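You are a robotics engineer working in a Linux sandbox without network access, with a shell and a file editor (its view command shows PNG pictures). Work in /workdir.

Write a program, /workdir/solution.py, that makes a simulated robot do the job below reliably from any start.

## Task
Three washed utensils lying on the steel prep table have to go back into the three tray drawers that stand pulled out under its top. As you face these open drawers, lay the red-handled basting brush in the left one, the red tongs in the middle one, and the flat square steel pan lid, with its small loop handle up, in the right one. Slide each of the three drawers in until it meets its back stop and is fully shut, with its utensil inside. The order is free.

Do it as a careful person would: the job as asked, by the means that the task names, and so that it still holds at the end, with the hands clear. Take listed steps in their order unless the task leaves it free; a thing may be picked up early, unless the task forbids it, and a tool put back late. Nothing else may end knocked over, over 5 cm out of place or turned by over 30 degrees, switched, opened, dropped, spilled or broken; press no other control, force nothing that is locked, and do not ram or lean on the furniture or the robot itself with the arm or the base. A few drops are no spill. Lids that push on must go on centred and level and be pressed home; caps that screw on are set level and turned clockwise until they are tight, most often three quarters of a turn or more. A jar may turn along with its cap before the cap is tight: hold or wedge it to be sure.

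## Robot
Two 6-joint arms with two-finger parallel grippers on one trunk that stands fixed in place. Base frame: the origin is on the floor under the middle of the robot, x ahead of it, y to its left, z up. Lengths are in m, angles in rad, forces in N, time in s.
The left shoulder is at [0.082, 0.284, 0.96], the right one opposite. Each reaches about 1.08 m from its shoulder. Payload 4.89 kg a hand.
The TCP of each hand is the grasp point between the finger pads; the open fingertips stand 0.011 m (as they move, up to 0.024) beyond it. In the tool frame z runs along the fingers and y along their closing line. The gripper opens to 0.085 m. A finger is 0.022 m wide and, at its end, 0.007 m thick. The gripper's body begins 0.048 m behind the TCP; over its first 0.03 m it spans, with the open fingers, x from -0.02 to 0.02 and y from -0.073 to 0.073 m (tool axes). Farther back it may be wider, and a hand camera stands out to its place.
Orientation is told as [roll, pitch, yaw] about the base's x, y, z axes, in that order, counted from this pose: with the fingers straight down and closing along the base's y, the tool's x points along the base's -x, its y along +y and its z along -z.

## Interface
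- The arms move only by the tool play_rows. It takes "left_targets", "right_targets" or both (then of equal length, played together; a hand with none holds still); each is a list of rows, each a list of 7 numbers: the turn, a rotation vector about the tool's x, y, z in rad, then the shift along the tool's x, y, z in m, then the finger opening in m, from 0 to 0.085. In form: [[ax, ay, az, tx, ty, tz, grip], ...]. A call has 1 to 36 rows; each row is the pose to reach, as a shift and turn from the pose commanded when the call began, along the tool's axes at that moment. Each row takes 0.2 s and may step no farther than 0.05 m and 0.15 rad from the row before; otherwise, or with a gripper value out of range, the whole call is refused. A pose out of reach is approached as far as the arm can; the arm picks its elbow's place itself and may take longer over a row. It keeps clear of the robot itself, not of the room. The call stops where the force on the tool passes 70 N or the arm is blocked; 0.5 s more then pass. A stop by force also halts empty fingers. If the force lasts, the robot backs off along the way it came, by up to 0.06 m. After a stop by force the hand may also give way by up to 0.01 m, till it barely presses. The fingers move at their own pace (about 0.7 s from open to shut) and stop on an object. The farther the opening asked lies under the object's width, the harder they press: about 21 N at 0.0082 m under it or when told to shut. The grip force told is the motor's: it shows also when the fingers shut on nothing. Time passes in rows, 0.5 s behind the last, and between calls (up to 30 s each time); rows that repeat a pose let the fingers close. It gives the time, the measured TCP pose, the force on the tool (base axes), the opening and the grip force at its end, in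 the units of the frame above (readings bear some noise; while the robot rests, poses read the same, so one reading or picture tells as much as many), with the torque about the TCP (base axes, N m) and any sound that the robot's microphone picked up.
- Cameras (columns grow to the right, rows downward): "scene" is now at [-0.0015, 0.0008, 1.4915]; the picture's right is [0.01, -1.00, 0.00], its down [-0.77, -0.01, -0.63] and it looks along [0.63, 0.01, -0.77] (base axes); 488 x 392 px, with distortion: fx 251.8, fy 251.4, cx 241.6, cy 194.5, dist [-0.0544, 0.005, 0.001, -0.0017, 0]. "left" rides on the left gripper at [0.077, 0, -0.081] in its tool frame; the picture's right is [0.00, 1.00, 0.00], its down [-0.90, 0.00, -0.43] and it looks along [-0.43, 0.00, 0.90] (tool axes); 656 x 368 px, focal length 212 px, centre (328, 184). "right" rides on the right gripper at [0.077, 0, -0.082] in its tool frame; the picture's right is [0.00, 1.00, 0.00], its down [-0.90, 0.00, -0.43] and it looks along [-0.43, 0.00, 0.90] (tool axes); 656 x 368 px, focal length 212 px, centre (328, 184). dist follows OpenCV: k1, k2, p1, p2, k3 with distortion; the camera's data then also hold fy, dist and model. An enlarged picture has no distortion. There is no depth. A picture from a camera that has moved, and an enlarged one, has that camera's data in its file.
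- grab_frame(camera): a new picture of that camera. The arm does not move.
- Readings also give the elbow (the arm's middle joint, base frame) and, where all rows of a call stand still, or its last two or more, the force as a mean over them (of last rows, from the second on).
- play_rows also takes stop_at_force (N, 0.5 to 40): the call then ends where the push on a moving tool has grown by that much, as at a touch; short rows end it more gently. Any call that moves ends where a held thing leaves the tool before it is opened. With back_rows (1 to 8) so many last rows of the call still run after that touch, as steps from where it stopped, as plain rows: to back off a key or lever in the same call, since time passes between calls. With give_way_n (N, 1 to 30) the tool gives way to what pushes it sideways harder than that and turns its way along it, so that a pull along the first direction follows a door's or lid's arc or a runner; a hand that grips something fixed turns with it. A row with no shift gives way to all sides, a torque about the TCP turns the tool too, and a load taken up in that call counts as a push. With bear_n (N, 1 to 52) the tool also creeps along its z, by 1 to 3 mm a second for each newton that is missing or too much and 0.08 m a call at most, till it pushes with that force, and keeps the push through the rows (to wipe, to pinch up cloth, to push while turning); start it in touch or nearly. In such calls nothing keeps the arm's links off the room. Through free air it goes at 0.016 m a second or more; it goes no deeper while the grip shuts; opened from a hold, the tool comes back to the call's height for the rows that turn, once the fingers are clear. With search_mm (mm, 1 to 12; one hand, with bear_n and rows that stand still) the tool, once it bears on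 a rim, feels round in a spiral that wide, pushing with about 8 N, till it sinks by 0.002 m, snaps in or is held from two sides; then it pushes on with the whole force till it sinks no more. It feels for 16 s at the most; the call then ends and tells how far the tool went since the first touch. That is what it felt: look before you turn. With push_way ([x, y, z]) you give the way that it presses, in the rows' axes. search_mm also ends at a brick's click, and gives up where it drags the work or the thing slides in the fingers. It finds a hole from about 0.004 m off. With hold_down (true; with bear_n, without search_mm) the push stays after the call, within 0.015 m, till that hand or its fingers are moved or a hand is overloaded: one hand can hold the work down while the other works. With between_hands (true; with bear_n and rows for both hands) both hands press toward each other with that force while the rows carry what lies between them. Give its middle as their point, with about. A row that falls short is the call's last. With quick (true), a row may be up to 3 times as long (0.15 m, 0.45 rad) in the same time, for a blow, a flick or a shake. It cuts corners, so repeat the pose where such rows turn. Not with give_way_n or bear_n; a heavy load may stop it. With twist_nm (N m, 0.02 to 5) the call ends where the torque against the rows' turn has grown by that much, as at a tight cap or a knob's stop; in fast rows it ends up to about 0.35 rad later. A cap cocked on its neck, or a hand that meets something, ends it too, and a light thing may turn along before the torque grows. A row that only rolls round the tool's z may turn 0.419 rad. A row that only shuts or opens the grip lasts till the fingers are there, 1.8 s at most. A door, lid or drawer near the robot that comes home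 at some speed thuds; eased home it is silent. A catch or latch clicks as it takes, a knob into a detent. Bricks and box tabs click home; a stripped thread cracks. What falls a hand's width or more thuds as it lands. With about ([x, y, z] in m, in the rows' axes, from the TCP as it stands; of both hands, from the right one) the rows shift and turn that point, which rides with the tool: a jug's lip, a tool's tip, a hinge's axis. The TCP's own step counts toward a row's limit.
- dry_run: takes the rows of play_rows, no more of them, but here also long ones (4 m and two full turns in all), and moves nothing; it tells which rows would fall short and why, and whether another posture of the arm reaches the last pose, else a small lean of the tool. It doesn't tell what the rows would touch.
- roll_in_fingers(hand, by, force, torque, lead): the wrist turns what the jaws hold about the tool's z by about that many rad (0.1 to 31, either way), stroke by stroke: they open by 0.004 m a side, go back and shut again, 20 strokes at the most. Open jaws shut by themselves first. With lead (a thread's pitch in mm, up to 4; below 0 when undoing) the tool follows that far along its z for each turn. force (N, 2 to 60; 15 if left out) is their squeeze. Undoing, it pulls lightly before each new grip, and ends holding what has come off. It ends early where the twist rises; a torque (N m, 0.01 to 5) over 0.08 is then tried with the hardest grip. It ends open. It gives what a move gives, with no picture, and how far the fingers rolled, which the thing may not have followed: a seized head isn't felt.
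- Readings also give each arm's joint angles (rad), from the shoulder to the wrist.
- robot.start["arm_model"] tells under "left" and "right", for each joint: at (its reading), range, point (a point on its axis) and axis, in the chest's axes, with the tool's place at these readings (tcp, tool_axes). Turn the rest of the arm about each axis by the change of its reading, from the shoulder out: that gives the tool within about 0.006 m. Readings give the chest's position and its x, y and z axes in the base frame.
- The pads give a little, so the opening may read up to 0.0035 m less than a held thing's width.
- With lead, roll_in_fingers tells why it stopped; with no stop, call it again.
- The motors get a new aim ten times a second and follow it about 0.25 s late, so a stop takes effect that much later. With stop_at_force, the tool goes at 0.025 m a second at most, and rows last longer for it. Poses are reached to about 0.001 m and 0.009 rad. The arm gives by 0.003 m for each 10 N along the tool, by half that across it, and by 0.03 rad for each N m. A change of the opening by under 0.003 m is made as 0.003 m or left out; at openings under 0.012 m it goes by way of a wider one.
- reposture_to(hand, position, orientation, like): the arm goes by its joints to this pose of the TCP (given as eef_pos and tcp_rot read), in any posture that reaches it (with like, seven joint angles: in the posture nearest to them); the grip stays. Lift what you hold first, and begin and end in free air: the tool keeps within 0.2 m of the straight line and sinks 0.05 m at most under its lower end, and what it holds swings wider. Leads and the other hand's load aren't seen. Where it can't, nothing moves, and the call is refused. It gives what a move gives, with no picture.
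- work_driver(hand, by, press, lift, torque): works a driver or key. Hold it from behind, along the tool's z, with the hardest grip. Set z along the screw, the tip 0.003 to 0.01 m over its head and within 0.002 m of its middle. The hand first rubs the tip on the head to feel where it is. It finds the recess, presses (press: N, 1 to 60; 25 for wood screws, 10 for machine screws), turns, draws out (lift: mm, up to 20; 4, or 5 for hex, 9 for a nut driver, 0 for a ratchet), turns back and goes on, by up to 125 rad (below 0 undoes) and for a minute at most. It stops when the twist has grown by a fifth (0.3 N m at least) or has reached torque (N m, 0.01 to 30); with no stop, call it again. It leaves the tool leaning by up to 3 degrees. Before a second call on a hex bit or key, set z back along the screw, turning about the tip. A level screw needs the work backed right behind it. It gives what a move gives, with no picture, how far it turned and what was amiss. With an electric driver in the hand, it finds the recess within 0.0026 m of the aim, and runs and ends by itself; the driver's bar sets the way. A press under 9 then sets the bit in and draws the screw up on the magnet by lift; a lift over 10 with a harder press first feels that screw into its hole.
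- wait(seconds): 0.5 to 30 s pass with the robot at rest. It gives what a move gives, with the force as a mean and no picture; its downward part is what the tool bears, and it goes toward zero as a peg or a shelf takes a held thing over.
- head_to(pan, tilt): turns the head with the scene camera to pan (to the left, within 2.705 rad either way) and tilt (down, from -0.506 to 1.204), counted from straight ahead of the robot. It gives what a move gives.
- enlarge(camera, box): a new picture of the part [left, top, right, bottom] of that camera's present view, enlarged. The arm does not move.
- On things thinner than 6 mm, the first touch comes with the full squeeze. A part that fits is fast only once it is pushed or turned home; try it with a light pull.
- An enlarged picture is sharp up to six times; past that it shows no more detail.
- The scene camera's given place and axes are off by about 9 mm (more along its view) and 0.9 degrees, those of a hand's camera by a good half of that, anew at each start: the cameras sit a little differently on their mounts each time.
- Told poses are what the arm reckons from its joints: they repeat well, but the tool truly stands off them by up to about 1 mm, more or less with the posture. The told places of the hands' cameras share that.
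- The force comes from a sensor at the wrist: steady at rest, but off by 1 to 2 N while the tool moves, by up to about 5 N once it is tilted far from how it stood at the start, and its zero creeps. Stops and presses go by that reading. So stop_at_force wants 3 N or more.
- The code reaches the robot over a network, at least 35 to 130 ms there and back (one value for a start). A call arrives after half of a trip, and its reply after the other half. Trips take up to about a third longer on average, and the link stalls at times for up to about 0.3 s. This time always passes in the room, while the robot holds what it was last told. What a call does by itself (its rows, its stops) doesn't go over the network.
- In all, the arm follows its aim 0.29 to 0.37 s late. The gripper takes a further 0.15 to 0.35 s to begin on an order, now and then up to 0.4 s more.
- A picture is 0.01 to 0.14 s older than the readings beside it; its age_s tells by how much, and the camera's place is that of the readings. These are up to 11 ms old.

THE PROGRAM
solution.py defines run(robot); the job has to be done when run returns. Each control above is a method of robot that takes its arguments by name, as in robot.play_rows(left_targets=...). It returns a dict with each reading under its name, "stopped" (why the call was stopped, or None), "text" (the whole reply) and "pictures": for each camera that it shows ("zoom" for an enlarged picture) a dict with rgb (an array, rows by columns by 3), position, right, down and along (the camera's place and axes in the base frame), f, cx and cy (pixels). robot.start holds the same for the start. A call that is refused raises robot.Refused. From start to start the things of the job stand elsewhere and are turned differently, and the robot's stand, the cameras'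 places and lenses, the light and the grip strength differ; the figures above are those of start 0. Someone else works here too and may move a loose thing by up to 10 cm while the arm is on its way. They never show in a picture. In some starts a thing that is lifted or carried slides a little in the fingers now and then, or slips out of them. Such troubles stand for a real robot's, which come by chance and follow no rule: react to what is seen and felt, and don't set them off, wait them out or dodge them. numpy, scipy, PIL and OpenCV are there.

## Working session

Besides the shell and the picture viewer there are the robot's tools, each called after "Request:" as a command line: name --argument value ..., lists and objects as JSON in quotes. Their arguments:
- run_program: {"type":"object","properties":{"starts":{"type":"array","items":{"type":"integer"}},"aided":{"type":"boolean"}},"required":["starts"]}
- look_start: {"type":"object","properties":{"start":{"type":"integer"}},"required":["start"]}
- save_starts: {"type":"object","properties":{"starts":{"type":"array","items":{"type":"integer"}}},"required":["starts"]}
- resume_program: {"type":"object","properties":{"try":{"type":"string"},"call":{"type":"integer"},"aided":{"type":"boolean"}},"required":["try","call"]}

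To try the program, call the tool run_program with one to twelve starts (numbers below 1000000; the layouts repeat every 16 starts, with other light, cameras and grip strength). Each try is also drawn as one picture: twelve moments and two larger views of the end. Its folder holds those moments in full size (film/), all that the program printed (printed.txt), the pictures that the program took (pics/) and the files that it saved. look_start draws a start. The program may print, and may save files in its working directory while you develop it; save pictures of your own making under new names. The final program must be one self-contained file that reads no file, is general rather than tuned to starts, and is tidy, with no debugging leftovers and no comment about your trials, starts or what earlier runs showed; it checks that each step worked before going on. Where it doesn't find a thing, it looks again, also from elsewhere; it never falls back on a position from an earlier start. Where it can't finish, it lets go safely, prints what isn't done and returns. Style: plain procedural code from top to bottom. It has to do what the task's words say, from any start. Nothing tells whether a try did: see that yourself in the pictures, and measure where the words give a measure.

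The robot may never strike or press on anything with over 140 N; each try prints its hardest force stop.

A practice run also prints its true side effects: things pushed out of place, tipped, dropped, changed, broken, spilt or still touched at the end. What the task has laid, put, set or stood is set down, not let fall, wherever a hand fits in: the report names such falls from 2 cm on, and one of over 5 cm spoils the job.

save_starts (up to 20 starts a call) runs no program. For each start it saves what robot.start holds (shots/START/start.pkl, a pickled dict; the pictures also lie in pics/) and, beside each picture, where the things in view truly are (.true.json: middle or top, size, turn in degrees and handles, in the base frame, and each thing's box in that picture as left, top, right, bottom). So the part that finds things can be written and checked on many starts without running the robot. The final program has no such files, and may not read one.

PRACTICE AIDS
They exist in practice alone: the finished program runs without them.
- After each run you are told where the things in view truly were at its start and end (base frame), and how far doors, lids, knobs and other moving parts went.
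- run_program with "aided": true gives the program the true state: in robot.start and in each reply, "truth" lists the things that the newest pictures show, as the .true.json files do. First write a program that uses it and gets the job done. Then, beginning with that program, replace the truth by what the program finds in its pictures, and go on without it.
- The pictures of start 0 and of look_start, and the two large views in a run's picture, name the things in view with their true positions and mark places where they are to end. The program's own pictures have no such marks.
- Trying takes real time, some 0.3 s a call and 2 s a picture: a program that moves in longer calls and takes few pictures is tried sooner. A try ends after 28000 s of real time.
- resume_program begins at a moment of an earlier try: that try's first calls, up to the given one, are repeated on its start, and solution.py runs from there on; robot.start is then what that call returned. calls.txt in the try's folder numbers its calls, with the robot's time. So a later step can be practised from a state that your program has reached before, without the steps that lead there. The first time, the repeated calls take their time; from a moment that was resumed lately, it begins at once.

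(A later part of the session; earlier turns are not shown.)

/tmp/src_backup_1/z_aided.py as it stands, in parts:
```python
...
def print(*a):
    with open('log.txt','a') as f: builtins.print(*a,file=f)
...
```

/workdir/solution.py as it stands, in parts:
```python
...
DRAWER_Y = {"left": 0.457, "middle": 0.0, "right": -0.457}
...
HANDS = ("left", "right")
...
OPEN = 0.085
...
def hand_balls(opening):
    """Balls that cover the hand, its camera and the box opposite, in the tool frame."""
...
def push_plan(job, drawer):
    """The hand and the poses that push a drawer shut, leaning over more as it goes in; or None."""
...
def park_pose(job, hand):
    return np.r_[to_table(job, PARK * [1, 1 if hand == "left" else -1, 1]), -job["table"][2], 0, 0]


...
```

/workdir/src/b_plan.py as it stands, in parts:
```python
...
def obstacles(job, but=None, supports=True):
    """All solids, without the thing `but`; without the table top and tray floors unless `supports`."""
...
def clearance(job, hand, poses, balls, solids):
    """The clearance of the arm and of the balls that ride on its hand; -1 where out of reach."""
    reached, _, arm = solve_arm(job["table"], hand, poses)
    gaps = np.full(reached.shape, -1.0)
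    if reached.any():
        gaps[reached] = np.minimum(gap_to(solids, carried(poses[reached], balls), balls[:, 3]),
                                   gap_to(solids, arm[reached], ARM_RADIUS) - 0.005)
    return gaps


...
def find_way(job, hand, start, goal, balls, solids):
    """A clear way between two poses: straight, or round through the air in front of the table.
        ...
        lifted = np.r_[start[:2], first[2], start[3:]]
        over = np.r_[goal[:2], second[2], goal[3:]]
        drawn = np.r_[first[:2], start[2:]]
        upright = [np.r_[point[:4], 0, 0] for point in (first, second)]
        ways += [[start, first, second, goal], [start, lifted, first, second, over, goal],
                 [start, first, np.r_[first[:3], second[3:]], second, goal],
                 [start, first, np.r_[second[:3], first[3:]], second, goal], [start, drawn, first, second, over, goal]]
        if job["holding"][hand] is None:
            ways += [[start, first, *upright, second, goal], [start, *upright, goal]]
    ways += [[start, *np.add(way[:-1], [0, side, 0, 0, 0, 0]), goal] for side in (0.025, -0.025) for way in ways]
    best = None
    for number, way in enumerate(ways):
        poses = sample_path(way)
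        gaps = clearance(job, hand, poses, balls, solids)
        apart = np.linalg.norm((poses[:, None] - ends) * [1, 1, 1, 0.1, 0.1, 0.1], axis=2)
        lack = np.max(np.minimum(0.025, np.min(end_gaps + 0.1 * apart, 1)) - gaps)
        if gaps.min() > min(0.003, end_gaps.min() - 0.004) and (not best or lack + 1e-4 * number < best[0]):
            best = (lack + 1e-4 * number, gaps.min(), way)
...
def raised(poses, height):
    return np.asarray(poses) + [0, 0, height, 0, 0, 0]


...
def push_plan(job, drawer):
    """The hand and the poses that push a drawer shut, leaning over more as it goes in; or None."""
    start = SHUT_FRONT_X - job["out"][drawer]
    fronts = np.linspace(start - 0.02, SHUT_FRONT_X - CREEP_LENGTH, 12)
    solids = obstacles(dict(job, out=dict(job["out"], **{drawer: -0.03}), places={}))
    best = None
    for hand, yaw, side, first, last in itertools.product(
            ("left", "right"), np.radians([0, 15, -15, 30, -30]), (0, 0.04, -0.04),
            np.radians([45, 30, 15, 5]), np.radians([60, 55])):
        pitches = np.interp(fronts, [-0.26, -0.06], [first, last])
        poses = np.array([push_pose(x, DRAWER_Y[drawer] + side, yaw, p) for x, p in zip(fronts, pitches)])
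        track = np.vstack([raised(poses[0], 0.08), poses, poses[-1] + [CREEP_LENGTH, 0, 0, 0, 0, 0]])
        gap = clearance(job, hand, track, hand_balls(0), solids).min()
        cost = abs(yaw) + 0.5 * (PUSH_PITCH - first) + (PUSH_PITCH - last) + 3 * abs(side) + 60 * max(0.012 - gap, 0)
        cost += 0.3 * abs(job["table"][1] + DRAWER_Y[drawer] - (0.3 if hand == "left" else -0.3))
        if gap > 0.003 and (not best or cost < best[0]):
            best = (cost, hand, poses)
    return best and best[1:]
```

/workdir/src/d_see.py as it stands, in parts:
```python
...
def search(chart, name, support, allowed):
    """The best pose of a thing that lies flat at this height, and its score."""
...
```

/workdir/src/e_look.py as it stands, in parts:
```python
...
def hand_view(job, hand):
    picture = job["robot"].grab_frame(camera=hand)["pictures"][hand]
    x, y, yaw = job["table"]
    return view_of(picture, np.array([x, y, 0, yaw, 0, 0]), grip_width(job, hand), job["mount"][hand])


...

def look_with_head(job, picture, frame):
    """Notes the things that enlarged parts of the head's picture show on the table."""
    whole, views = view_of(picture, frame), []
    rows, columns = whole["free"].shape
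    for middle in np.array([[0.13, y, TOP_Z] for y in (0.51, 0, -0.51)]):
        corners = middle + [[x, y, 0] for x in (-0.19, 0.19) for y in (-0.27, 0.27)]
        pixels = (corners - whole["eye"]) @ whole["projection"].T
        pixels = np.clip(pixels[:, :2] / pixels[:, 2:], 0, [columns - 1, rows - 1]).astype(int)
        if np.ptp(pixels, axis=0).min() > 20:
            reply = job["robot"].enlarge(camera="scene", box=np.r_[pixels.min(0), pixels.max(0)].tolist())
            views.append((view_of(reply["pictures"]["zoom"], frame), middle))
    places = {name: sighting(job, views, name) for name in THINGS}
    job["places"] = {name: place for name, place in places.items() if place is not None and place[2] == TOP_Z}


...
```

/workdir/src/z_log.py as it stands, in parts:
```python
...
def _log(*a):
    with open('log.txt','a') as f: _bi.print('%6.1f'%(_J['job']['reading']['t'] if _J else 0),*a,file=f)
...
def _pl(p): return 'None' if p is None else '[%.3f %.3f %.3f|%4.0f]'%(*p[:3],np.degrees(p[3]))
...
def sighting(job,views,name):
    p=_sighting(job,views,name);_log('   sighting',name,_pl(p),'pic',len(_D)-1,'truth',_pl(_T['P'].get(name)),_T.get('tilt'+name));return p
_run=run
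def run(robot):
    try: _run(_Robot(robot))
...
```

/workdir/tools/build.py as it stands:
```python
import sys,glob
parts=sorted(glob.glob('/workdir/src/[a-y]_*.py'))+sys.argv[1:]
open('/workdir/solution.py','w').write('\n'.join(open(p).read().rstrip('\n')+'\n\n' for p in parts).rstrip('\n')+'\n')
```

Request:
run_program --starts '[16,17,18,19,20,21,22,24]' --aided true

```text
start 16: the program ran to its end; ended at 309 s after 113 calls; force stops 0; side effects: none; picture: runs/010_start16/film.png
truly, at the start (base frame, m): basting brush middle [0.955, 0.489, 0.887], turned 0.0 degrees; tool drawer tray top [0.85, 0.485, 0.719], turned -90.0 degrees; tool drawer middle [0.754, 0.485, 0.753], slid to 0.3 (shut 0.0, open 0.368); tongs middle [1.035, 0.564, 0.895], turned 0.0 degrees; scoop drawer tray top [0.85, 0.028, 0.719], turned -90.0 degrees; scoop drawer middle [0.754, 0.028, 0.753], slid to 0.3 (shut 0.0, open 0.368); sixth-size pan lid middle [1.013, -0.564, 0.898], turned 170.0 degrees; lid drawer tray top [0.85, -0.429, 0.719], turned -90.0 degrees; lid drawer middle [0.754, -0.429, 0.753], slid to 0.3 (shut 0.0, open 0.368); spinner crank middle [0.935, -0.163, 1.114], turned to -0.0 degrees (shut 0.0, open 360.0); mug middle [0.98, 0.284, 0.926], turned -90.0 degrees
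truly, at the end (base frame, m): basting brush middle [1.081, 0.427, 0.726], turned 10.0 degrees; tool drawer middle [1.054, 0.485, 0.753], slid to -0.0 (shut 0.0, open 0.368); tongs middle [1.105, 0.025, 0.734], turned -1.0 degrees; scoop drawer middle [1.054, 0.028, 0.753], slid to -0.0 (shut 0.0, open 0.368); sixth-size pan lid middle [1.058, -0.431, 0.737], turned 90.0 degrees; lid drawer middle [1.054, -0.429, 0.753], slid to -0.0 (shut 0.0, open 0.368)
truly, parts that move: tool drawer slides from 0 (shut) to 368 (open) mm: 300 at the start, -0 to 300 on the way, -0 at the end; scoop drawer slides from 0 (shut) to 368 (open) mm: 300 at the start, -0 to 300 on the way, -0 at the end; lid drawer slides from 0 (shut) to 368 (open) mm: 300 at the start, 0 to 300 on the way, -0 at the end; spinner crank turns from 0 (shut) to 360 (open) degrees: -0 at the start, -0 to -0 on the way, -0 at the end; microwave timer dial turns from 0 (shut) to 300 (open) degrees: 0 at the start, 0 to 0 on the way, 0 at the end; microwave power dial turns from 0 (shut) to 180 (open) degrees: 180 at the start, 180 to 180 on the way, 180 at the end; microwave door turns from 0 (shut) to 100 (open) degrees: 0 at the start, 0 to 0 on the way, 0 at the end; microwave turntable turns from 0 (shut) to 90 (open) degrees: 0 at the start, 0 to 0 on the way, 0 at the end
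The utensils are in their drawers, and these are shut.

start 17: the program ran to its end; ended at 338 s after 117 calls; force stops 0; side effects: none; picture: runs/010_start17/film.png
truly, at the start (base frame, m): basting brush middle [0.958, 0.382, 0.887], turned 162.0 degrees; tool drawer tray top [0.8, 0.435, 0.719], turned -90.0 degrees; tool drawer middle [0.704, 0.435, 0.753], slid to 0.3 (shut 0.0, open 0.368); tongs middle [0.985, 0.514, 0.895], turned 0.0 degrees; scoop drawer tray top [0.8, -0.022, 0.719], turned -90.0 degrees; scoop drawer middle [0.704, -0.022, 0.753], slid to 0.3 (shut 0.0, open 0.368); sixth-size pan lid middle [0.946, -0.574, 0.898], turned 24.0 degrees; lid drawer tray top [0.8, -0.479, 0.719], turned -90.0 degrees; lid drawer middle [0.704, -0.479, 0.753], slid to 0.3 (shut 0.0, open 0.368); spinner crank middle [0.885, -0.213, 1.114], turned to -0.0 degrees (shut 0.0, open 360.0)
truly, at the end (base frame, m): tool drawer middle [1.004, 0.435, 0.753], slid to -0.0 (shut 0.0, open 0.368); tongs middle [1.046, -0.025, 0.734], turned 10.0 degrees; scoop drawer middle [1.004, -0.022, 0.753], slid to -0.0 (shut 0.0, open 0.368); sixth-size pan lid middle [1.014, -0.478, 0.737], turned 91.0 degrees; lid drawer middle [1.004, -0.479, 0.753], slid to -0.0 (shut 0.0, open 0.368)
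truly, parts that move: tool drawer slides from 0 (shut) to 368 (open) mm: 300 at the start, -0 to 300 on the way, -0 at the end; scoop drawer slides from 0 (shut) to 368 (open) mm: 300 at the start, -0 to 300 on the way, -0 at the end; lid drawer slides from 0 (shut) to 368 (open) mm: 300 at the start, -0 to 300 on the way, -0 at the end; spinner crank turns from 0 (shut) to 360 (open) degrees: -0 at the start, -0 to -0 on the way, -0 at the end; microwave power dial turns from 0 (shut) to 180 (open) degrees: 180 at the start, 180 to 180 on the way, 180 at the end; microwave timer dial turns from 0 (shut) to 300 (open) degrees: 0 at the start, 0 to 0 on the way, 0 at the end; microwave door turns from 0 (shut) to 100 (open) degrees: 0 at the start, 0 to 0 on the way, 0 at the end; microwave turntable turns from 0 (shut) to 90 (open) degrees: 0 at the start, 0 to 0 on the way, 0 at the end
The utensils are in their drawers, and these are shut.

start 18: the program ran to its end; ended at 350 s after 119 calls; force stops 0; side effects: none; picture: runs/010_start18/film.png
truly, at the start (base frame, m): basting brush middle [0.904, 0.124, 0.887], turned -9.0 degrees; tool drawer tray top [0.8, 0.236, 0.719], turned -90.0 degrees; tool drawer middle [0.704, 0.235, 0.753], slid to 0.3 (shut 0.0, open 0.368); tongs middle [0.998, 0.311, 0.895], turned -164.0 degrees; scoop drawer tray top [0.8, -0.221, 0.719], turned -90.0 degrees; scoop drawer middle [0.704, -0.222, 0.753], slid to 0.3 (shut 0.0, open 0.368); sixth-size pan lid middle [0.919, -0.71, 0.898], turned 176.0 degrees; lid drawer tray top [0.8, -0.678, 0.719], turned -90.0 degrees; lid drawer middle [0.704, -0.679, 0.753], slid to 0.3 (shut 0.0, open 0.368); spinner crank middle [0.885, -0.413, 1.114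], turned to -0.0 degrees (shut 0.0, open 360.0)
truly, at the end (base frame, m): tool drawer middle [1.004, 0.235, 0.753], slid to -0.0 (shut 0.0, open 0.368); tongs middle [1.053, -0.213, 0.734], turned 180.0 degrees; scoop drawer middle [1.004, -0.222, 0.753], slid to -0.0 (shut 0.0, open 0.368); sixth-size pan lid middle [1.033, -0.677, 0.737], turned -180.0 degrees; lid drawer middle [1.004, -0.679, 0.753], slid to -0.0 (shut 0.0, open 0.368)
truly, parts that move: tool drawer slides from 0 (shut) to 368 (open) mm: 300 at the start, -0 to 300 on the way, -0 at the end; scoop drawer slides from 0 (shut) to 368 (open) mm: 300 at the start, -0 to 300 on the way, -0 at the end; lid drawer slides from 0 (shut) to 368 (open) mm: 300 at the start, -0 to 300 on the way, -0 at the end; spinner crank turns from 0 (shut) to 360 (open) degrees: -0 at the start, -0 to -0 on the way, -0 at the end; microwave power dial turns from 0 (shut) to 180 (open) degrees: 180 at the start, 180 to 180 on the way, 180 at the end; microwave timer dial turns from 0 (shut) to 300 (open) degrees: 0 at the start, 0 to 0 on the way, 0 at the end; microwave door turns from 0 (shut) to 100 (open) degrees: 0 at the start, 0 to 0 on the way, -0 at the end; microwave turntable turns from 0 (shut) to 90 (open) degrees: 0 at the start, 0 to 0 on the way, 0 at the end
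The utensils are in their drawers, and these are shut.

start 19: the program ran to its end; ended at 316 s after 118 calls; force stops 0; side effects: none; picture: runs/010_start19/film.png
truly, at the start (base frame, m): basting brush middle [0.978, 0.368, 0.887], turned -21.0 degrees; tool drawer tray top [0.85, 0.385, 0.719], turned -90.0 degrees; tool drawer middle [0.754, 0.385, 0.753], slid to 0.3 (shut 0.0, open 0.368); tongs middle [1.044, 0.557, 0.895], turned -138.0 degrees; scoop drawer tray top [0.85, -0.072, 0.719], turned -90.0 degrees; scoop drawer middle [0.754, -0.072, 0.753], slid to 0.3 (shut 0.0, open 0.368); sixth-size pan lid middle [1.032, -0.463, 0.898], turned -66.0 degrees; lid drawer tray top [0.85, -0.529, 0.719], turned -90.0 degrees; lid drawer middle [0.754, -0.529, 0.753], slid to 0.3 (shut 0.0, open 0.368)
truly, at the end (base frame, m): tool drawer middle [1.054, 0.385, 0.753], slid to -0.0 (shut 0.0, open 0.368); tongs middle [1.11, -0.105, 0.734], turned 180.0 degrees; scoop drawer middle [1.054, -0.072, 0.753], slid to -0.0 (shut 0.0, open 0.368); sixth-size pan lid middle [1.062, -0.53, 0.737], turned -90.0 degrees; lid drawer middle [1.054, -0.529, 0.753], slid to -0.0 (shut 0.0, open 0.368)
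truly, parts that move: tool drawer slides from 0 (shut) to 368 (open) mm: 300 at the start, -0 to 300 on the way, -0 at the end; scoop drawer slides from 0 (shut) to 368 (open) mm: 300 at the start, 0 to 300 on the way, -0 at the end; lid drawer slides from 0 (shut) to 368 (open) mm: 300 at the start, -0 to 300 on the way, -0 at the end; microwave power dial turns from 0 (shut) to 180 (open) degrees: 180 at the start, 180 to 180 on the way, 180 at the end; spinner crank turns from 0 (shut) to 360 (open) degrees: -0 at the start, -0 to -0 on the way, -0 at the end; microwave timer dial turns from 0 (shut) to 300 (open) degrees: 0 at the start, 0 to 0 on the way, 0 at the end; microwave door turns from 0 (shut) to 100 (open) degrees: 0 at the start, 0 to 0 on the way, 0 at the end; microwave turntable turns from 0 (shut) to 90 (open) degrees: 0 at the start, 0 to 0 on the way, 0 at the end
The utensils are in their drawers, and these are shut.

start 20: the program ran to its end; ended at 308 s after 117 calls; force stops 0; side effects: none; picture: runs/010_start20/film.png
truly, at the start (base frame, m): basting brush middle [1.003, 0.454, 0.887], turned 3.0 degrees; tool drawer tray top [0.9, 0.536, 0.719], turned -90.0 degrees; tool drawer middle [0.804, 0.535, 0.753], slid to 0.3 (shut 0.0, open 0.368); tongs middle [1.044, 0.63, 0.895], turned 18.0 degrees; scoop drawer tray top [0.9, 0.079, 0.719], turned -90.0 degrees; scoop drawer middle [0.804, 0.078, 0.753], slid to 0.3 (shut 0.0, open 0.368); sixth-size pan lid middle [1.071, -0.447, 0.898], turned -92.0 degrees; lid drawer tray top [0.9, -0.378, 0.719], turned -90.0 degrees; lid drawer middle [0.804, -0.379, 0.753], slid to 0.3 (shut 0.0, open 0.368)
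truly, at the end (base frame, m): basting brush middle [1.152, 0.495, 0.726], turned 0.0 degrees; tool drawer middle [1.104, 0.535, 0.753], slid to -0.0 (shut 0.0, open 0.368); tongs middle [1.171, 0.072, 0.734], turned -2.0 degrees; scoop drawer middle [1.104, 0.078, 0.753], slid to -0.0 (shut 0.0, open 0.368); sixth-size pan lid middle [1.114, -0.376, 0.737], turned -89.0 degrees; lid drawer middle [1.104, -0.379, 0.753], slid to -0.0 (shut 0.0, open 0.368)
truly, parts that move: tool drawer slides from 0 (shut) to 368 (open) mm: 300 at the start, -0 to 300 on the way, -0 at the end; scoop drawer slides from 0 (shut) to 368 (open) mm: 300 at the start, -0 to 300 on the way, -0 at the end; lid drawer slides from 0 (shut) to 368 (open) mm: 300 at the start, -0 to 300 on the way, -0 at the end; spinner crank turns from 0 (shut) to 360 (open) degrees: -0 at the start, -0 to -0 on the way, -0 at the end; microwave power dial turns from 0 (shut) to 180 (open) degrees: 180 at the start, 180 to 180 on the way, 180 at the end; microwave timer dial turns from 0 (shut) to 300 (open) degrees: 0 at the start, 0 to 0 on the way, 0 at the end; microwave door turns from 0 (shut) to 100 (open) degrees: 0 at the start, 0 to 0 on the way, 0 at the end; spinner basket turns from 0 (shut) to 360 (open) degrees: -0 at the start, -0 to -0 on the way, -0 at the end
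The utensils are in their drawers, and these are shut.

start 21: the program ran to its end; ended at 370 s after 137 calls; force stops 0; side effects: none; picture: runs/010_start21/film.png
truly, at the start (base frame, m): basting brush middle [0.955, 0.338, 0.887], turned -5.0 degrees; tool drawer tray top [0.85, 0.385, 0.719], turned -90.0 degrees; tool drawer middle [0.754, 0.385, 0.753], slid to 0.3 (shut 0.0, open 0.368); tongs middle [1.035, 0.464, 0.895], turned 0.0 degrees; scoop drawer tray top [0.85, -0.072, 0.719], turned -90.0 degrees; scoop drawer middle [0.754, -0.072, 0.753], slid to 0.3 (shut 0.0, open 0.368); sixth-size pan lid middle [1.0, -0.528, 0.898], turned 52.0 degrees; lid drawer tray top [0.85, -0.529, 0.719], turned -90.0 degrees; lid drawer middle [0.754, -0.529, 0.753], slid to 0.3 (shut 0.0, open 0.368); spinner crank middle [0.935, -0.263, 1.114], turned to -0.0 degrees (shut 0.0, open 360.0); salad spinner middle [1.012, -0.22, 0.985], turned -90.0 degrees
truly, at the end (base frame, m): tool drawer middle [1.054, 0.385, 0.753], slid to -0.0 (shut 0.0, open 0.368); tongs middle [1.092, -0.075, 0.734], turned 10.0 degrees; scoop drawer middle [1.054, -0.072, 0.753], slid to -0.0 (shut 0.0, open 0.368); sixth-size pan lid middle [1.057, -0.525, 0.737], turned 90.0 degrees; lid drawer middle [1.054, -0.529, 0.753], slid to -0.0 (shut 0.0, open 0.368)
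truly, parts that move: tool drawer slides from 0 (shut) to 368 (open) mm: 300 at the start, -0 to 300 on the way, -0 at the end; scoop drawer slides from 0 (shut) to 368 (open) mm: 300 at the start, -0 to 300 on the way, -0 at the end; lid drawer slides from 0 (shut) to 368 (open) mm: 300 at the start, -0 to 300 on the way, -0 at the end; spinner crank turns from 0 (shut) to 360 (open) degrees: -0 at the start, -0 to -0 on the way, -0 at the end; microwave power dial turns from 0 (shut) to 180 (open) degrees: 180 at the start, 180 to 180 on the way, 180 at the end; microwave timer dial turns from 0 (shut) to 300 (open) degrees: 0 at the start, 0 to 0 on the way, 0 at the end; microwave door turns from 0 (shut) to 100 (open) degrees: 0 at the start, 0 to 0 on the way, 0 at the end; microwave turntable turns from 0 (shut) to 90 (open) degrees: 0 at the start, 0 to 0 on the way, 0 at the end
The utensils are in their drawers, and these are shut.

start 22: the program ran to its end; ended at 339 s after 118 calls; force stops 0; side effects: none; picture: runs/010_start22/film.png
truly, at the start (base frame, m): basting brush middle [0.955, 0.489, 0.887], turned 0.0 degrees; tool drawer tray top [0.85, 0.485, 0.719], turned -90.0 degrees; tool drawer middle [0.754, 0.485, 0.753], slid to 0.3 (shut 0.0, open 0.368); tongs middle [1.051, 0.616, 0.895], turned -150.0 degrees; scoop drawer tray top [0.85, 0.028, 0.719], turned -90.0 degrees; scoop drawer middle [0.754, 0.028, 0.753], slid to 0.3 (shut 0.0, open 0.368); sixth-size pan lid middle [0.976, -0.534, 0.898], turned -108.0 degrees; lid drawer tray top [0.85, -0.429, 0.719], turned -90.0 degrees; lid drawer middle [0.754, -0.429, 0.753], slid to 0.3 (shut 0.0, open 0.368); spinner crank middle [0.935, -0.163, 1.114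], turned to -0.0 degrees (shut 0.0, open 360.0); mug middle [0.98, 0.284, 0.926], turned -90.0 degrees; wet radish middle [0.938, 0.124, 0.893], turned -90.0 degrees; wet radish middle [0.937, 0.081, 0.893], turned -89.0 degrees; scraper middle [0.84, 0.335, 0.729], turned 0.0 degrees; whisk middle [0.85, 0.158, 0.746], turned 0.0 degrees
truly, at the end (base frame, m): basting brush middle [1.085, 0.42, 0.726], turned 10.0 degrees; tool drawer middle [1.054, 0.485, 0.753], slid to -0.0 (shut 0.0, open 0.368); tongs middle [1.091, 0.008, 0.734], turned -161.0 degrees; scoop drawer middle [1.054, 0.028, 0.753], slid to -0.0 (shut 0.0, open 0.368); sixth-size pan lid middle [1.062, -0.428, 0.737], turned -90.0 degrees; lid drawer middle [1.054, -0.429, 0.753], slid to -0.0 (shut 0.0, open 0.368)
truly, parts that move: tool drawer slides from 0 (shut) to 368 (open) mm: 300 at the start, -0 to 300 on the way, -0 at the end; scoop drawer slides from 0 (shut) to 368 (open) mm: 300 at the start, -0 to 300 on the way, -0 at the end; lid drawer slides from 0 (shut) to 368 (open) mm: 300 at the start, -0 to 300 on the way, -0 at the end; spinner crank turns from 0 (shut) to 360 (open) degrees: -0 at the start, -0 to -0 on the way, -0 at the end; microwave power dial turns from 0 (shut) to 180 (open) degrees: 180 at the start, 180 to 180 on the way, 180 at the end; microwave timer dial turns from 0 (shut) to 300 (open) degrees: 0 at the start, 0 to 0 on the way, 0 at the end; microwave door turns from 0 (shut) to 100 (open) degrees: 0 at the start, 0 to 0 on the way, 0 at the end; microwave turntable turns from 0 (shut) to 90 (open) degrees: 0 at the start, 0 to 0 on the way, 0 at the end
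The utensils are in their drawers, and these are shut.

start 24: the program ran to its end; ended at 259 s after 98 calls; force stops 0; side effects: none; picture: runs/010_start24/film.png
truly, at the start (base frame, m): basting brush middle [0.805, 0.439, 0.887], turned 0.0 degrees; tool drawer tray top [0.7, 0.435, 0.719], turned -90.0 degrees; tool drawer middle [0.604, 0.435, 0.753], slid to 0.3 (shut 0.0, open 0.368); tongs middle [0.856, 0.583, 0.895], turned -20.0 degrees; scoop drawer tray top [0.7, -0.022, 0.719], turned -90.0 degrees; scoop drawer middle [0.604, -0.022, 0.753], slid to 0.3 (shut 0.0, open 0.368); sixth-size pan lid middle [0.815, -0.509, 0.898], turned -80.0 degrees; lid drawer tray top [0.7, -0.479, 0.719], turned -90.0 degrees; lid drawer middle [0.604, -0.479, 0.753], slid to 0.3 (shut 0.0, open 0.368); spinner crank middle [0.785, -0.213, 1.114], turned to -0.0 degrees (shut 0.0, open 360.0); mug middle [0.83, 0.234, 0.926], turned -90.0 degrees; wet radish middle [0.788, 0.074, 0.893], turned -90.0 degrees; salad spinner middle [0.862, -0.17, 0.985], turned -90.0 degrees; wet radish middle [0.787, 0.031, 0.893], turned -89.0 degrees; spinner basket middle [0.87, -0.17, 0.936], turned to -0.0 degrees (shut 0.0, open 360.0); wet radish middle [0.796, 0.0, 0.894], turned -83.0 degrees
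truly, at the end (base frame, m): basting brush middle [0.629, 0.375, 0.726], turned 10.0 degrees; tool drawer tray top [0.7, 0.435, 0.719], turned -90.0 degrees; tool drawer middle [0.604, 0.435, 0.753], slid to 0.3 (shut 0.0, open 0.368); tongs middle [0.942, -0.022, 0.734], turned 20.0 degrees; scoop drawer middle [0.904, -0.022, 0.753], slid to -0.0 (shut 0.0, open 0.368); sixth-size pan lid middle [0.909, -0.481, 0.737], turned -90.0 degrees; lid drawer middle [0.904, -0.479, 0.753], slid to -0.0 (shut 0.0, open 0.368)
truly, parts that move: tool drawer slides from 0 (shut) to 368 (open) mm: 300 at the start, 300 to 300 on the way, 300 at the end; scoop drawer slides from 0 (shut) to 368 (open) mm: 300 at the start, -0 to 300 on the way, -0 at the end; lid drawer slides from 0 (shut) to 368 (open) mm: 300 at the start, -0 to 300 on the way, -0 at the end; spinner crank turns from 0 (shut) to 360 (open) degrees: -0 at the start, -0 to -0 on the way, -0 at the end; spinner basket turns from 0 (shut) to 360 (open) degrees: -0 at the start, -0 to -0 on the way, -0 at the end; microwave power dial turns from 0 (shut) to 180 (open) degrees: 180 at the start, 180 to 180 on the way, 180 at the end; microwave timer dial turns from 0 (shut) to 300 (open) degrees: 0 at the start, 0 to 0 on the way, 0 at the end; microwave door turns from 0 (shut) to 100 (open) degrees: 0 at the start, 0 to 0 on the way, 0 at the end
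Not done: the left drawer is not shut.
```

```bash
cd /workdir; cat > tools/odd.py <<'E'
"""Short digest of irregular events in dev logs: python tools/odd.py 010"""
import sys,glob,re
for f in sorted(glob.glob('/workdir/runs/%s*/log.txt'%sys.argv[1])):
    L=open(f).read().split('\n');out=[];ctx=''
    for i,l in enumerate(L):
        if '>>' in l: ctx=l.split('>>')[1].strip()
        odd=('-> False' in l or ('-> None' in l and 'look_with_head' not in l) or 'REFUSED' in l or 'heard' in l or 'out of reach' in l or 'left the tool' in l)
        if 'stopped' in l and not (ctx.startswith('lay') and float(re.search(r'\[\S+ \S+ (\S+)\|',l).group(1))<0.775): odd=True
        if odd: out.append(re.sub(r' +',' ',l)[:170])
    q={}
    for l in L:
        m=re.search(r'search (\w+) (\S+) \[(.*?)\] (\S+)',l)
        if m: q.setdefault(m.group(1),{})[m.group(3)[:11]]=float(m.group(4))
        m=re.search(r'sighting (\w+) \[(.*?)\]',l)
        if m:
            v=q[m.group(1)].get(m.group(2)[:11]);q.setdefault('min'+m.group(1),[]).append(v)
    print(f.split('/')[-2],'least scores',{k[3:]:min(x for x in v if x) for k,v in q.items() if k.startswith('min')})
    for o in out[:int(sys.argv[2]) if len(sys.argv)>2 else 12]: print('   ',o)
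E
python tools/odd.py 010; grep -n -A8 ">> shut_drawer left" runs/010_start24/log.txt | cut -c1-170
```

```text
010_start16 least scores {'brush': 0.78, 'tongs': 0.8, 'lid': 0.71}
010_start17 least scores {'brush': 0.75, 'tongs': 0.79, 'lid': 0.68}
010_start18 least scores {'brush': 0.85, 'tongs': 0.78, 'lid': 0.76}
010_start19 least scores {'brush': 0.89, 'tongs': 0.77, 'lid': 0.71}
010_start20 least scores {'brush': 0.74, 'tongs': 0.66, 'lid': 0.62}
010_start21 least scores {'brush': 0.85, 'tongs': 0.69, 'lid': 0.66}
     44.5 l 20 rows [-0.014 0.412 0.938| -5 -0 10] w0.0000 [-0.4 0.9 0.8] stopped in row 5 (left hand): the held thing left the tool; the commanded p 
     49.0 << lay brush -> False (0.0s)
010_start22 least scores {'brush': 0.75, 'tongs': 0.73, 'lid': 0.71}
010_start24 least scores {'brush': 0.87, 'tongs': 0.74, 'lid': 0.75}
     214.1 << shut_drawer left -> False (0.2s)
     214.1 << shut_drawer left -> False (0.2s)
161: 214.1 >> shut_drawer left
162- 214.1 << shut_drawer left -> False (0.2s)
163: 214.1 >> shut_drawer left
164- 214.1 << shut_drawer left -> False (0.2s)
165- 214.1 >> shut_drawer middle
166- 214.1    find_way right -> 0.038 5 (0.0s)
167- 219.8      r 22 rows [-0.319 0.000 0.886|   0  -0  45] w0.0000 [ 0.4 -0.1 -1.2]   
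168- 224.8      r 21 rows [-0.321 0.000 0.803|  -0   0  45] w0.0000 [ 0.5 -0.2  0. ] 6  
169- 229.1      r 18 rows [-0.244 0.000 0.803|  -0  -0  48] w0.0000 [-16.8  -1.5  -1.4] 40  
170- 237.1      r 36 rows [-0.078 -0.000 0.798|   0  -0  60] w0.0000 [-16.6   0.7  -1.4] 25  
171- 240.4      r 13 rows [-0.017 0.000 0.798|  -0   0  60] w0.0000 [-16.6  -0.6  -1. ] 25  
```

```bash
cd /workdir; grep -n "table_in_hand" runs/010_start24/log.txt; sed -n 36,75p runs/010_start21/log.txt | cut -c1-200; cat > /tmp/t2.py <<'E'
import sys;sys.path.insert(0,'/workdir')
from solution import *
np.set_printoptions(precision=3,suppress=True,linewidth=200)
for tx in (0.68,0.70,0.72,0.725,0.73,0.74,0.76):
  for ty in (-0.22,-0.02,0.08):
    job=dict(table=np.array([tx,ty,0]),out=dict.fromkeys(DRAWER_Y,.3),places={},failed=[],holding=dict.fromkeys(HANDS))
    o=[]
    for d in ('right','left','middle'):
        p=push_plan(job,d);o.append(p and (p[0][0],np.degrees(p[1][0,3:]).round().tolist(),np.degrees(p[1][-1,5]).round()));job['out'][d]=0
    print(tx,ty,o)
E
python /tmp/t2.py
```

```text
21:  21.5    table_in_hand_views -> (array([ 0.729, -0.021, -0.   ]), np.float64(0.5163436125741258)) (0.8s)
  26.2    pick_plan brush left -> [0.074 0.412 0.908|  -5   0  10] cost 0.18 total 0.71 lay [-0.100 0.397 0.747|  10   0  10] (1.7s)
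  26.2    find_way left -> 0.045 2 (0.0s)
  30.6      l  1 rows [0.053 0.413 1.026|  -5   0  10] w0.0851 [-0.8  0.3 -0.1]   
  35.5      l 21 rows [0.067 0.412 0.947|  -5  -0  10] w0.0416 [-0.7  0.8  0.6] 6  
  35.5       search brush 0.88 [0.071 0.412 0.880| 355] 0.90
  35.5    sighting brush [0.071 0.412 0.880|  -5] pic 7 truth [0.075 0.410 0.880|  -5] 0
  35.5    still_there left brush -> True (0.7s)
  39.0      l 10 rows [0.074 0.412 0.908|  -5   0  10] w0.0416 [-0.7  0.8  0.4] 6  
  40.8      l  3 rows [0.074 0.412 0.908|  -5   0  10] w0.0179 [-0.2  0.9  0.7]   
  40.8 << take brush -> True (4.8s)
  40.8 >> lay brush
  42.8      l  6 rows [0.074 0.411 0.928|  -5  -0  10] w0.0179 [-0.8  0.3 -1.2] 6  
  42.8    find_way left -> 0.019 4 (0.0s)
  44.5      l 20 rows [-0.014 0.412 0.938|  -5  -0  10] w0.0000 [-0.4  0.9  0.8]  stopped in row 5 (left hand): the held thing left the tool; the commanded p 
  46.6      l  3 rows [-0.014 0.411 0.938|  -5  -0  10] w0.0419 [-0.8  0.7  0.8]   
  49.0      l  4 rows [-0.021 0.412 0.978|  -5  -0  10] w0.0419 [-0.4 -0.2  0.6] 12  
  49.0 << lay brush -> False (0.0s)
  49.0 >> find_thing brush
  49.0    find_way left -> 0.045 2 (0.0s)
  50.2      l  2 rows [-0.009 0.411 0.991|  -0   0   0] w0.0419 [-0.9 -0.4 -0.1]   
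  52.1      l  3 rows [-0.009 0.411 0.991|  -0   0   0] w0.0848 [-0.7  0.3  0.2]   
  52.1       search brush 0.88 [0.042 0.400 0.880| 360] 0.97
  52.1       search brush 0.719 [-0.010 0.392 0.719| 179] 0.55
  52.1    sighting brush [0.042 0.400 0.880|   0] pic 8 truth [0.046 0.399 0.880|   1] 0
  52.1    sighting tongs None pic 8 truth [0.135 0.522 0.880|   0] 0
  52.1 << find_thing brush -> True (1.2s)
  52.1 >> take brush
  52.1    pick_plan brush left -> [0.045 0.400 0.907|   0   0   5] cost 0.09 total 0.66 lay [-0.100 0.397 0.746|  10   0   5] (1.1s)
  52.1    find_way left -> 0.045 2 (0.0s)
  55.6      l  2 rows [0.035 0.401 1.026|   0   0   5] w0.0848 [-0.8  0.5 -0.3]   
  55.6       search brush 0.88 [0.044 0.400 0.879|   1] 0.96
  55.6       search brush 0.719 [-0.013 0.396 0.718| 183] 0.52
  55.6    sighting brush [0.044 0.400 0.880|   1] pic 9 truth [0.046 0.399 0.880|   1] 0
  55.6       search tongs 0.719 [0.075 0.414 0.721| 172] 0.50
  55.6    sighting tongs None pic 9 truth [0.135 0.522 0.880|   0] 0
  55.6    pick_plan brush left -> [0.047 0.400 0.907|   1   0   5] cost 0.09 total 0.66 lay [-0.100 0.397 0.746|  10   0   5] (1.0s)
  55.6    find_way left -> 0.045 2 (0.0s)
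  58.9      l  1 rows [0.037 0.400 1.027|   1  -0   5] w0.0848 [-1.4  0.5  0. ]   
  63.8      l 21 rows [0.043 0.399 0.947|   1  -0   5] w0.0419 [-1.   0.3  0.6] 6  
  63.8       search brush 0.88 [0.042 0.401 0.881|   0] 0.90
0.68 -0.22 [('r', [0.0, 0.0, 30.0], np.float64(60.0)), ('r', [0.0, 0.0, 45.0], np.float64(60.0)), ('l', [0.0, 0.0, 45.0], np.float64(60.0))]
0.68 -0.02 [None, None, ('r', [0.0, 0.0, 45.0], np.float64(60.0))]
0.68 0.08 [('l', [0.0, 0.0, 45.0], np.float64(55.0)), None, ('l', [0.0, 0.0, 45.0], np.float64(60.0))]
0.7 -0.22 [('r', [0.0, 0.0, 30.0], np.float64(60.0)), ('r', [0.0, 0.0, 45.0], np.float64(60.0)), ('l', [0.0, 0.0, 45.0], np.float64(60.0))]
0.7 -0.02 [None, None, ('r', [0.0, 0.0, 45.0], np.float64(60.0))]
0.7 0.08 [('l', [0.0, 0.0, 45.0], np.float64(55.0)), ('l', [0.0, 0.0, 5.0], np.float64(60.0)), ('l', [0.0, 0.0, 45.0], np.float64(60.0))]
0.72 -0.22 [('r', [0.0, 0.0, 30.0], np.float64(60.0)), ('r', [0.0, 0.0, 45.0], np.float64(60.0)), ('l', [0.0, 0.0, 45.0], np.float64(60.0))]
0.72 -0.02 [('r', [30.0, 0.0, 5.0], np.float64(60.0)), None, ('r', [0.0, 0.0, 45.0], np.float64(60.0))]
0.72 0.08 [('l', [0.0, 0.0, 45.0], np.float64(55.0)), ('l', [0.0, 0.0, 5.0], np.float64(60.0)), ('l', [0.0, 0.0, 45.0], np.float64(60.0))]
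0.725 -0.22 [('r', [0.0, 0.0, 30.0], np.float64(60.0)), ('r', [0.0, 0.0, 45.0], np.float64(60.0)), ('l', [0.0, 0.0, 45.0], np.float64(60.0))]
0.725 -0.02 [('r', [0.0, 0.0, 5.0], np.float64(60.0)), None, ('r', [0.0, 0.0, 45.0], np.float64(60.0))]
0.725 0.08 [('l', [0.0, 0.0, 45.0], np.float64(55.0)), ('l', [0.0, 0.0, 5.0], np.float64(60.0)), ('l', [0.0, 0.0, 45.0], np.float64(60.0))]
0.73 -0.22 [('r', [0.0, 0.0, 30.0], np.float64(60.0)), ('r', [0.0, 0.0, 45.0], np.float64(60.0)), ('l', [0.0, 0.0, 45.0], np.float64(60.0))]
0.73 -0.02 [('r', [0.0, 0.0, 5.0], np.float64(60.0)), ('l', [-30.0, 0.0, 5.0], np.float64(60.0)), ('r', [0.0, 0.0, 45.0], np.float64(60.0))]
0.73 0.08 [('r', [0.0, 0.0, 5.0], np.float64(60.0)), ('l', [0.0, 0.0, 5.0], np.float64(60.0)), ('l', [0.0, 0.0, 45.0], np.float64(60.0))]
0.74 -0.22 [('r', [0.0, 0.0, 45.0], np.float64(60.0)), ('r', [0.0, 0.0, 45.0], np.float64(60.0)), ('l', [0.0, 0.0, 45.0], np.float64(60.0))]
0.74 -0.02 [('r', [0.0, 0.0, 5.0], np.float64(60.0)), ('l', [0.0, 0.0, 5.0], np.float64(60.0)), ('r', [0.0, 0.0, 45.0], np.float64(60.0))]
0.74 0.08 [('r', [0.0, 0.0, 5.0], np.float64(60.0)), ('l', [0.0, 0.0, 5.0], np.float64(60.0)), ('l', [0.0, 0.0, 45.0], np.float64(60.0))]
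0.76 -0.22 [('r', [0.0, 0.0, 45.0], np.float64(60.0)), ('r', [0.0, 0.0, 45.0], np.float64(60.0)), ('l', [0.0, 0.0, 45.0], np.float64(60.0))]
0.76 -0.02 [('r', [0.0, 0.0, 5.0], np.float64(60.0)), ('l', [0.0, 0.0, 5.0], np.float64(60.0)), ('r', [0.0, 0.0, 45.0], np.float64(60.0))]
0.76 0.08 [('r', [0.0, 0.0, 5.0], np.float64(60.0)), ('l', [0.0, 0.0, 5.0], np.float64(60.0)), ('l', [0.0, 0.0, 45.0], np.float64(60.0))]
```

```bash
cd /workdir; python - <<'E'
def sub(f,old,new):
    s=open(f).read();assert old in s,(f,old);open(f,'w').write(s.replace(old,new))
sub('src/b_plan.py','''            ("left", "right"), np.radians([0, 15, -15, 30, -30]), (0, 0.04, -0.04),
''','''            HANDS, np.radians([0, 15, -15, 30, -30]), (0, 0.04, -0.04, 0.09, -0.09, 0.14, -0.14),
''')
E
python tools/build.py; cat > /tmp/t2.py <<'E'
import sys,time;sys.path.insert(0,'/workdir')
from solution import *
np.set_printoptions(precision=3,suppress=True,linewidth=200)
for tx,ty in [(x,y) for x in (0.68,0.71,0.725) for y in (-0.1,-0.02,0.08)]+[(x,y) for x in (.985,1.02) for y in(-.22,-.07,.08)]:
    job=dict(table=np.array([tx,ty,0]),out=dict.fromkeys(DRAWER_Y,.3),places={},failed=[],holding=dict.fromkeys(HANDS))
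    o=[];t=time.time()
    for d in ('right','left','middle'):
        p=push_plan(job,d)
        if p:
            w=find_way(job,p[0],park_pose(job,p[0]),raised(p[1][0],.08),hand_balls(OPEN),obstacles(job))
        o.append(p and '%s side %.2f yaw %d pitch %d-%d way %s'%(p[0][0],p[1][0,1]-DRAWER_Y[d],*np.degrees(p[1][0,[3,5]]).round(),np.degrees(p[1][-1,5]).round(),w and round(w[0],3)));job['out'][d]=0
    print(tx,ty,o,'%.1f'%(time.time()-t))
E
python /tmp/t2.py
```

```text
0.68 -0.1 ['r side -0.09 yaw 0 pitch 5-60 way 0.045', 'r side 0.00 yaw 0 pitch 45-60 way None', 'r side 0.00 yaw 0 pitch 45-60 way None'] 2.1
0.68 -0.02 ['r side -0.14 yaw 0 pitch 5-60 way 0.045', 'r side -0.09 yaw 0 pitch 45-55 way None', 'r side 0.00 yaw 0 pitch 45-60 way None'] 2.1
0.68 0.08 ['l side 0.04 yaw 0 pitch 45-55 way None', 'l side 0.09 yaw 0 pitch 5-60 way 0.045', 'l side 0.00 yaw 0 pitch 45-60 way None'] 2.1
0.71 -0.1 ['r side 0.00 yaw 0 pitch 5-60 way 0.045', 'r side -0.04 yaw 0 pitch 45-55 way 0.045', 'r side 0.00 yaw 0 pitch 45-60 way 0.045'] 1.5
0.71 -0.02 ['r side -0.09 yaw 0 pitch 5-60 way 0.045', 'l side 0.14 yaw 0 pitch 5-60 way 0.045', 'r side 0.00 yaw 0 pitch 45-60 way 0.045'] 1.4
0.71 0.08 ['l side 0.04 yaw 0 pitch 45-55 way 0.045', 'l side 0.04 yaw 0 pitch 5-60 way 0.045', 'l side 0.00 yaw 0 pitch 45-60 way 0.045'] 1.6
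0.725 -0.1 ['r side 0.00 yaw 0 pitch 5-60 way 0.045', 'r side -0.04 yaw 0 pitch 45-55 way 0.045', 'r side 0.00 yaw 0 pitch 45-60 way 0.045'] 1.4
0.725 -0.02 ['r side -0.04 yaw 0 pitch 5-60 way 0.045', 'l side 0.09 yaw 0 pitch 5-60 way 0.045', 'r side 0.00 yaw 0 pitch 45-60 way 0.045'] 1.4
0.725 0.08 ['l side 0.04 yaw 0 pitch 45-55 way 0.045', 'l side 0.00 yaw 0 pitch 5-60 way 0.045', 'l side 0.00 yaw 0 pitch 45-60 way 0.045'] 1.4
0.985 -0.22 ['r side 0.00 yaw 0 pitch 45-60 way 0.045', 'l side 0.00 yaw 0 pitch 45-60 way 0.045', 'r side 0.00 yaw 0 pitch 45-60 way 0.045'] 1.3
0.985 -0.07 ['r side 0.00 yaw 0 pitch 45-60 way 0.045', 'l side 0.00 yaw 0 pitch 45-60 way 0.045', 'r side 0.00 yaw 0 pitch 45-60 way 0.045'] 1.3
0.985 0.08 ['r side 0.00 yaw 0 pitch 45-60 way 0.045', 'l side 0.00 yaw 0 pitch 45-60 way 0.045', 'l side 0.00 yaw 0 pitch 45-60 way 0.045'] 1.4
1.02 -0.22 ['r side 0.00 yaw 0 pitch 45-60 way 0.045', 'l side 0.00 yaw 0 pitch 45-60 way 0.045', 'r side 0.00 yaw 0 pitch 45-60 way 0.045'] 1.4
1.02 -0.07 ['r side 0.00 yaw 0 pitch 45-60 way 0.045', 'l side 0.00 yaw 0 pitch 45-60 way 0.045', 'r side 0.00 yaw 0 pitch 45-60 way 0.045'] 1.4
1.02 0.08 ['r side 0.00 yaw 0 pitch 45-60 way 0.045', 'l side 0.00 yaw 0 pitch 45-60 way 0.045', 'l side 0.00 yaw 0 pitch 45-60 way 0.045'] 1.4
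```

```bash
cd /workdir; python - <<'E'
def sub(f,old,new):
    s=open(f).read();assert old in s,(f,old);open(f,'w').write(s.replace(old,new))
sub('src/b_plan.py','''            ways += [[start, first, *upright, second, goal], [start, *upright, goal]]
''','''            ways += [[start, first, *upright, second, goal], [start, *upright, goal],
                     [start, np.r_[back, first[1:]], np.r_[back, second[1:]], goal]]
''')
sub('src/z_log.py','_run=run\n','''_set_grip=set_grip
def set_grip(job,hand,opening):
    if opening==0 and _T.get('tag','').startswith('still_there'):
        n=_T['tag'].split('_')[-1];_T['tag']='bottom_'+n;_log('   bottom');sighting(job,[(hand_view(job,hand),job['places'][n])],n)
    _set_grip(job,hand,opening)
_let_go=let_go
def let_go(job,hand,name):
    _let_go(job,hand,name);_log('   let_go',name,_pl(job['places'][name]))
_run=run
''')
E
python tools/build.py; python /tmp/t2.py | head -3;  python tools/build.py src/z_log.py; python -c "import solution"
```

```text
0.68 -0.1 ['r side -0.09 yaw 0 pitch 5-60 way 0.045', 'r side 0.00 yaw 0 pitch 45-60 way 0.041', 'r side 0.00 yaw 0 pitch 45-60 way 0.041'] 1.5
0.68 -0.02 ['r side -0.14 yaw 0 pitch 5-60 way 0.045', 'r side -0.09 yaw 0 pitch 45-55 way 0.041', 'r side 0.00 yaw 0 pitch 45-60 way 0.041'] 1.5
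0.68 0.08 ['l side 0.04 yaw 0 pitch 45-55 way 0.041', 'l side 0.09 yaw 0 pitch 5-60 way 0.045', 'l side 0.00 yaw 0 pitch 45-60 way 0.041'] 1.5
```

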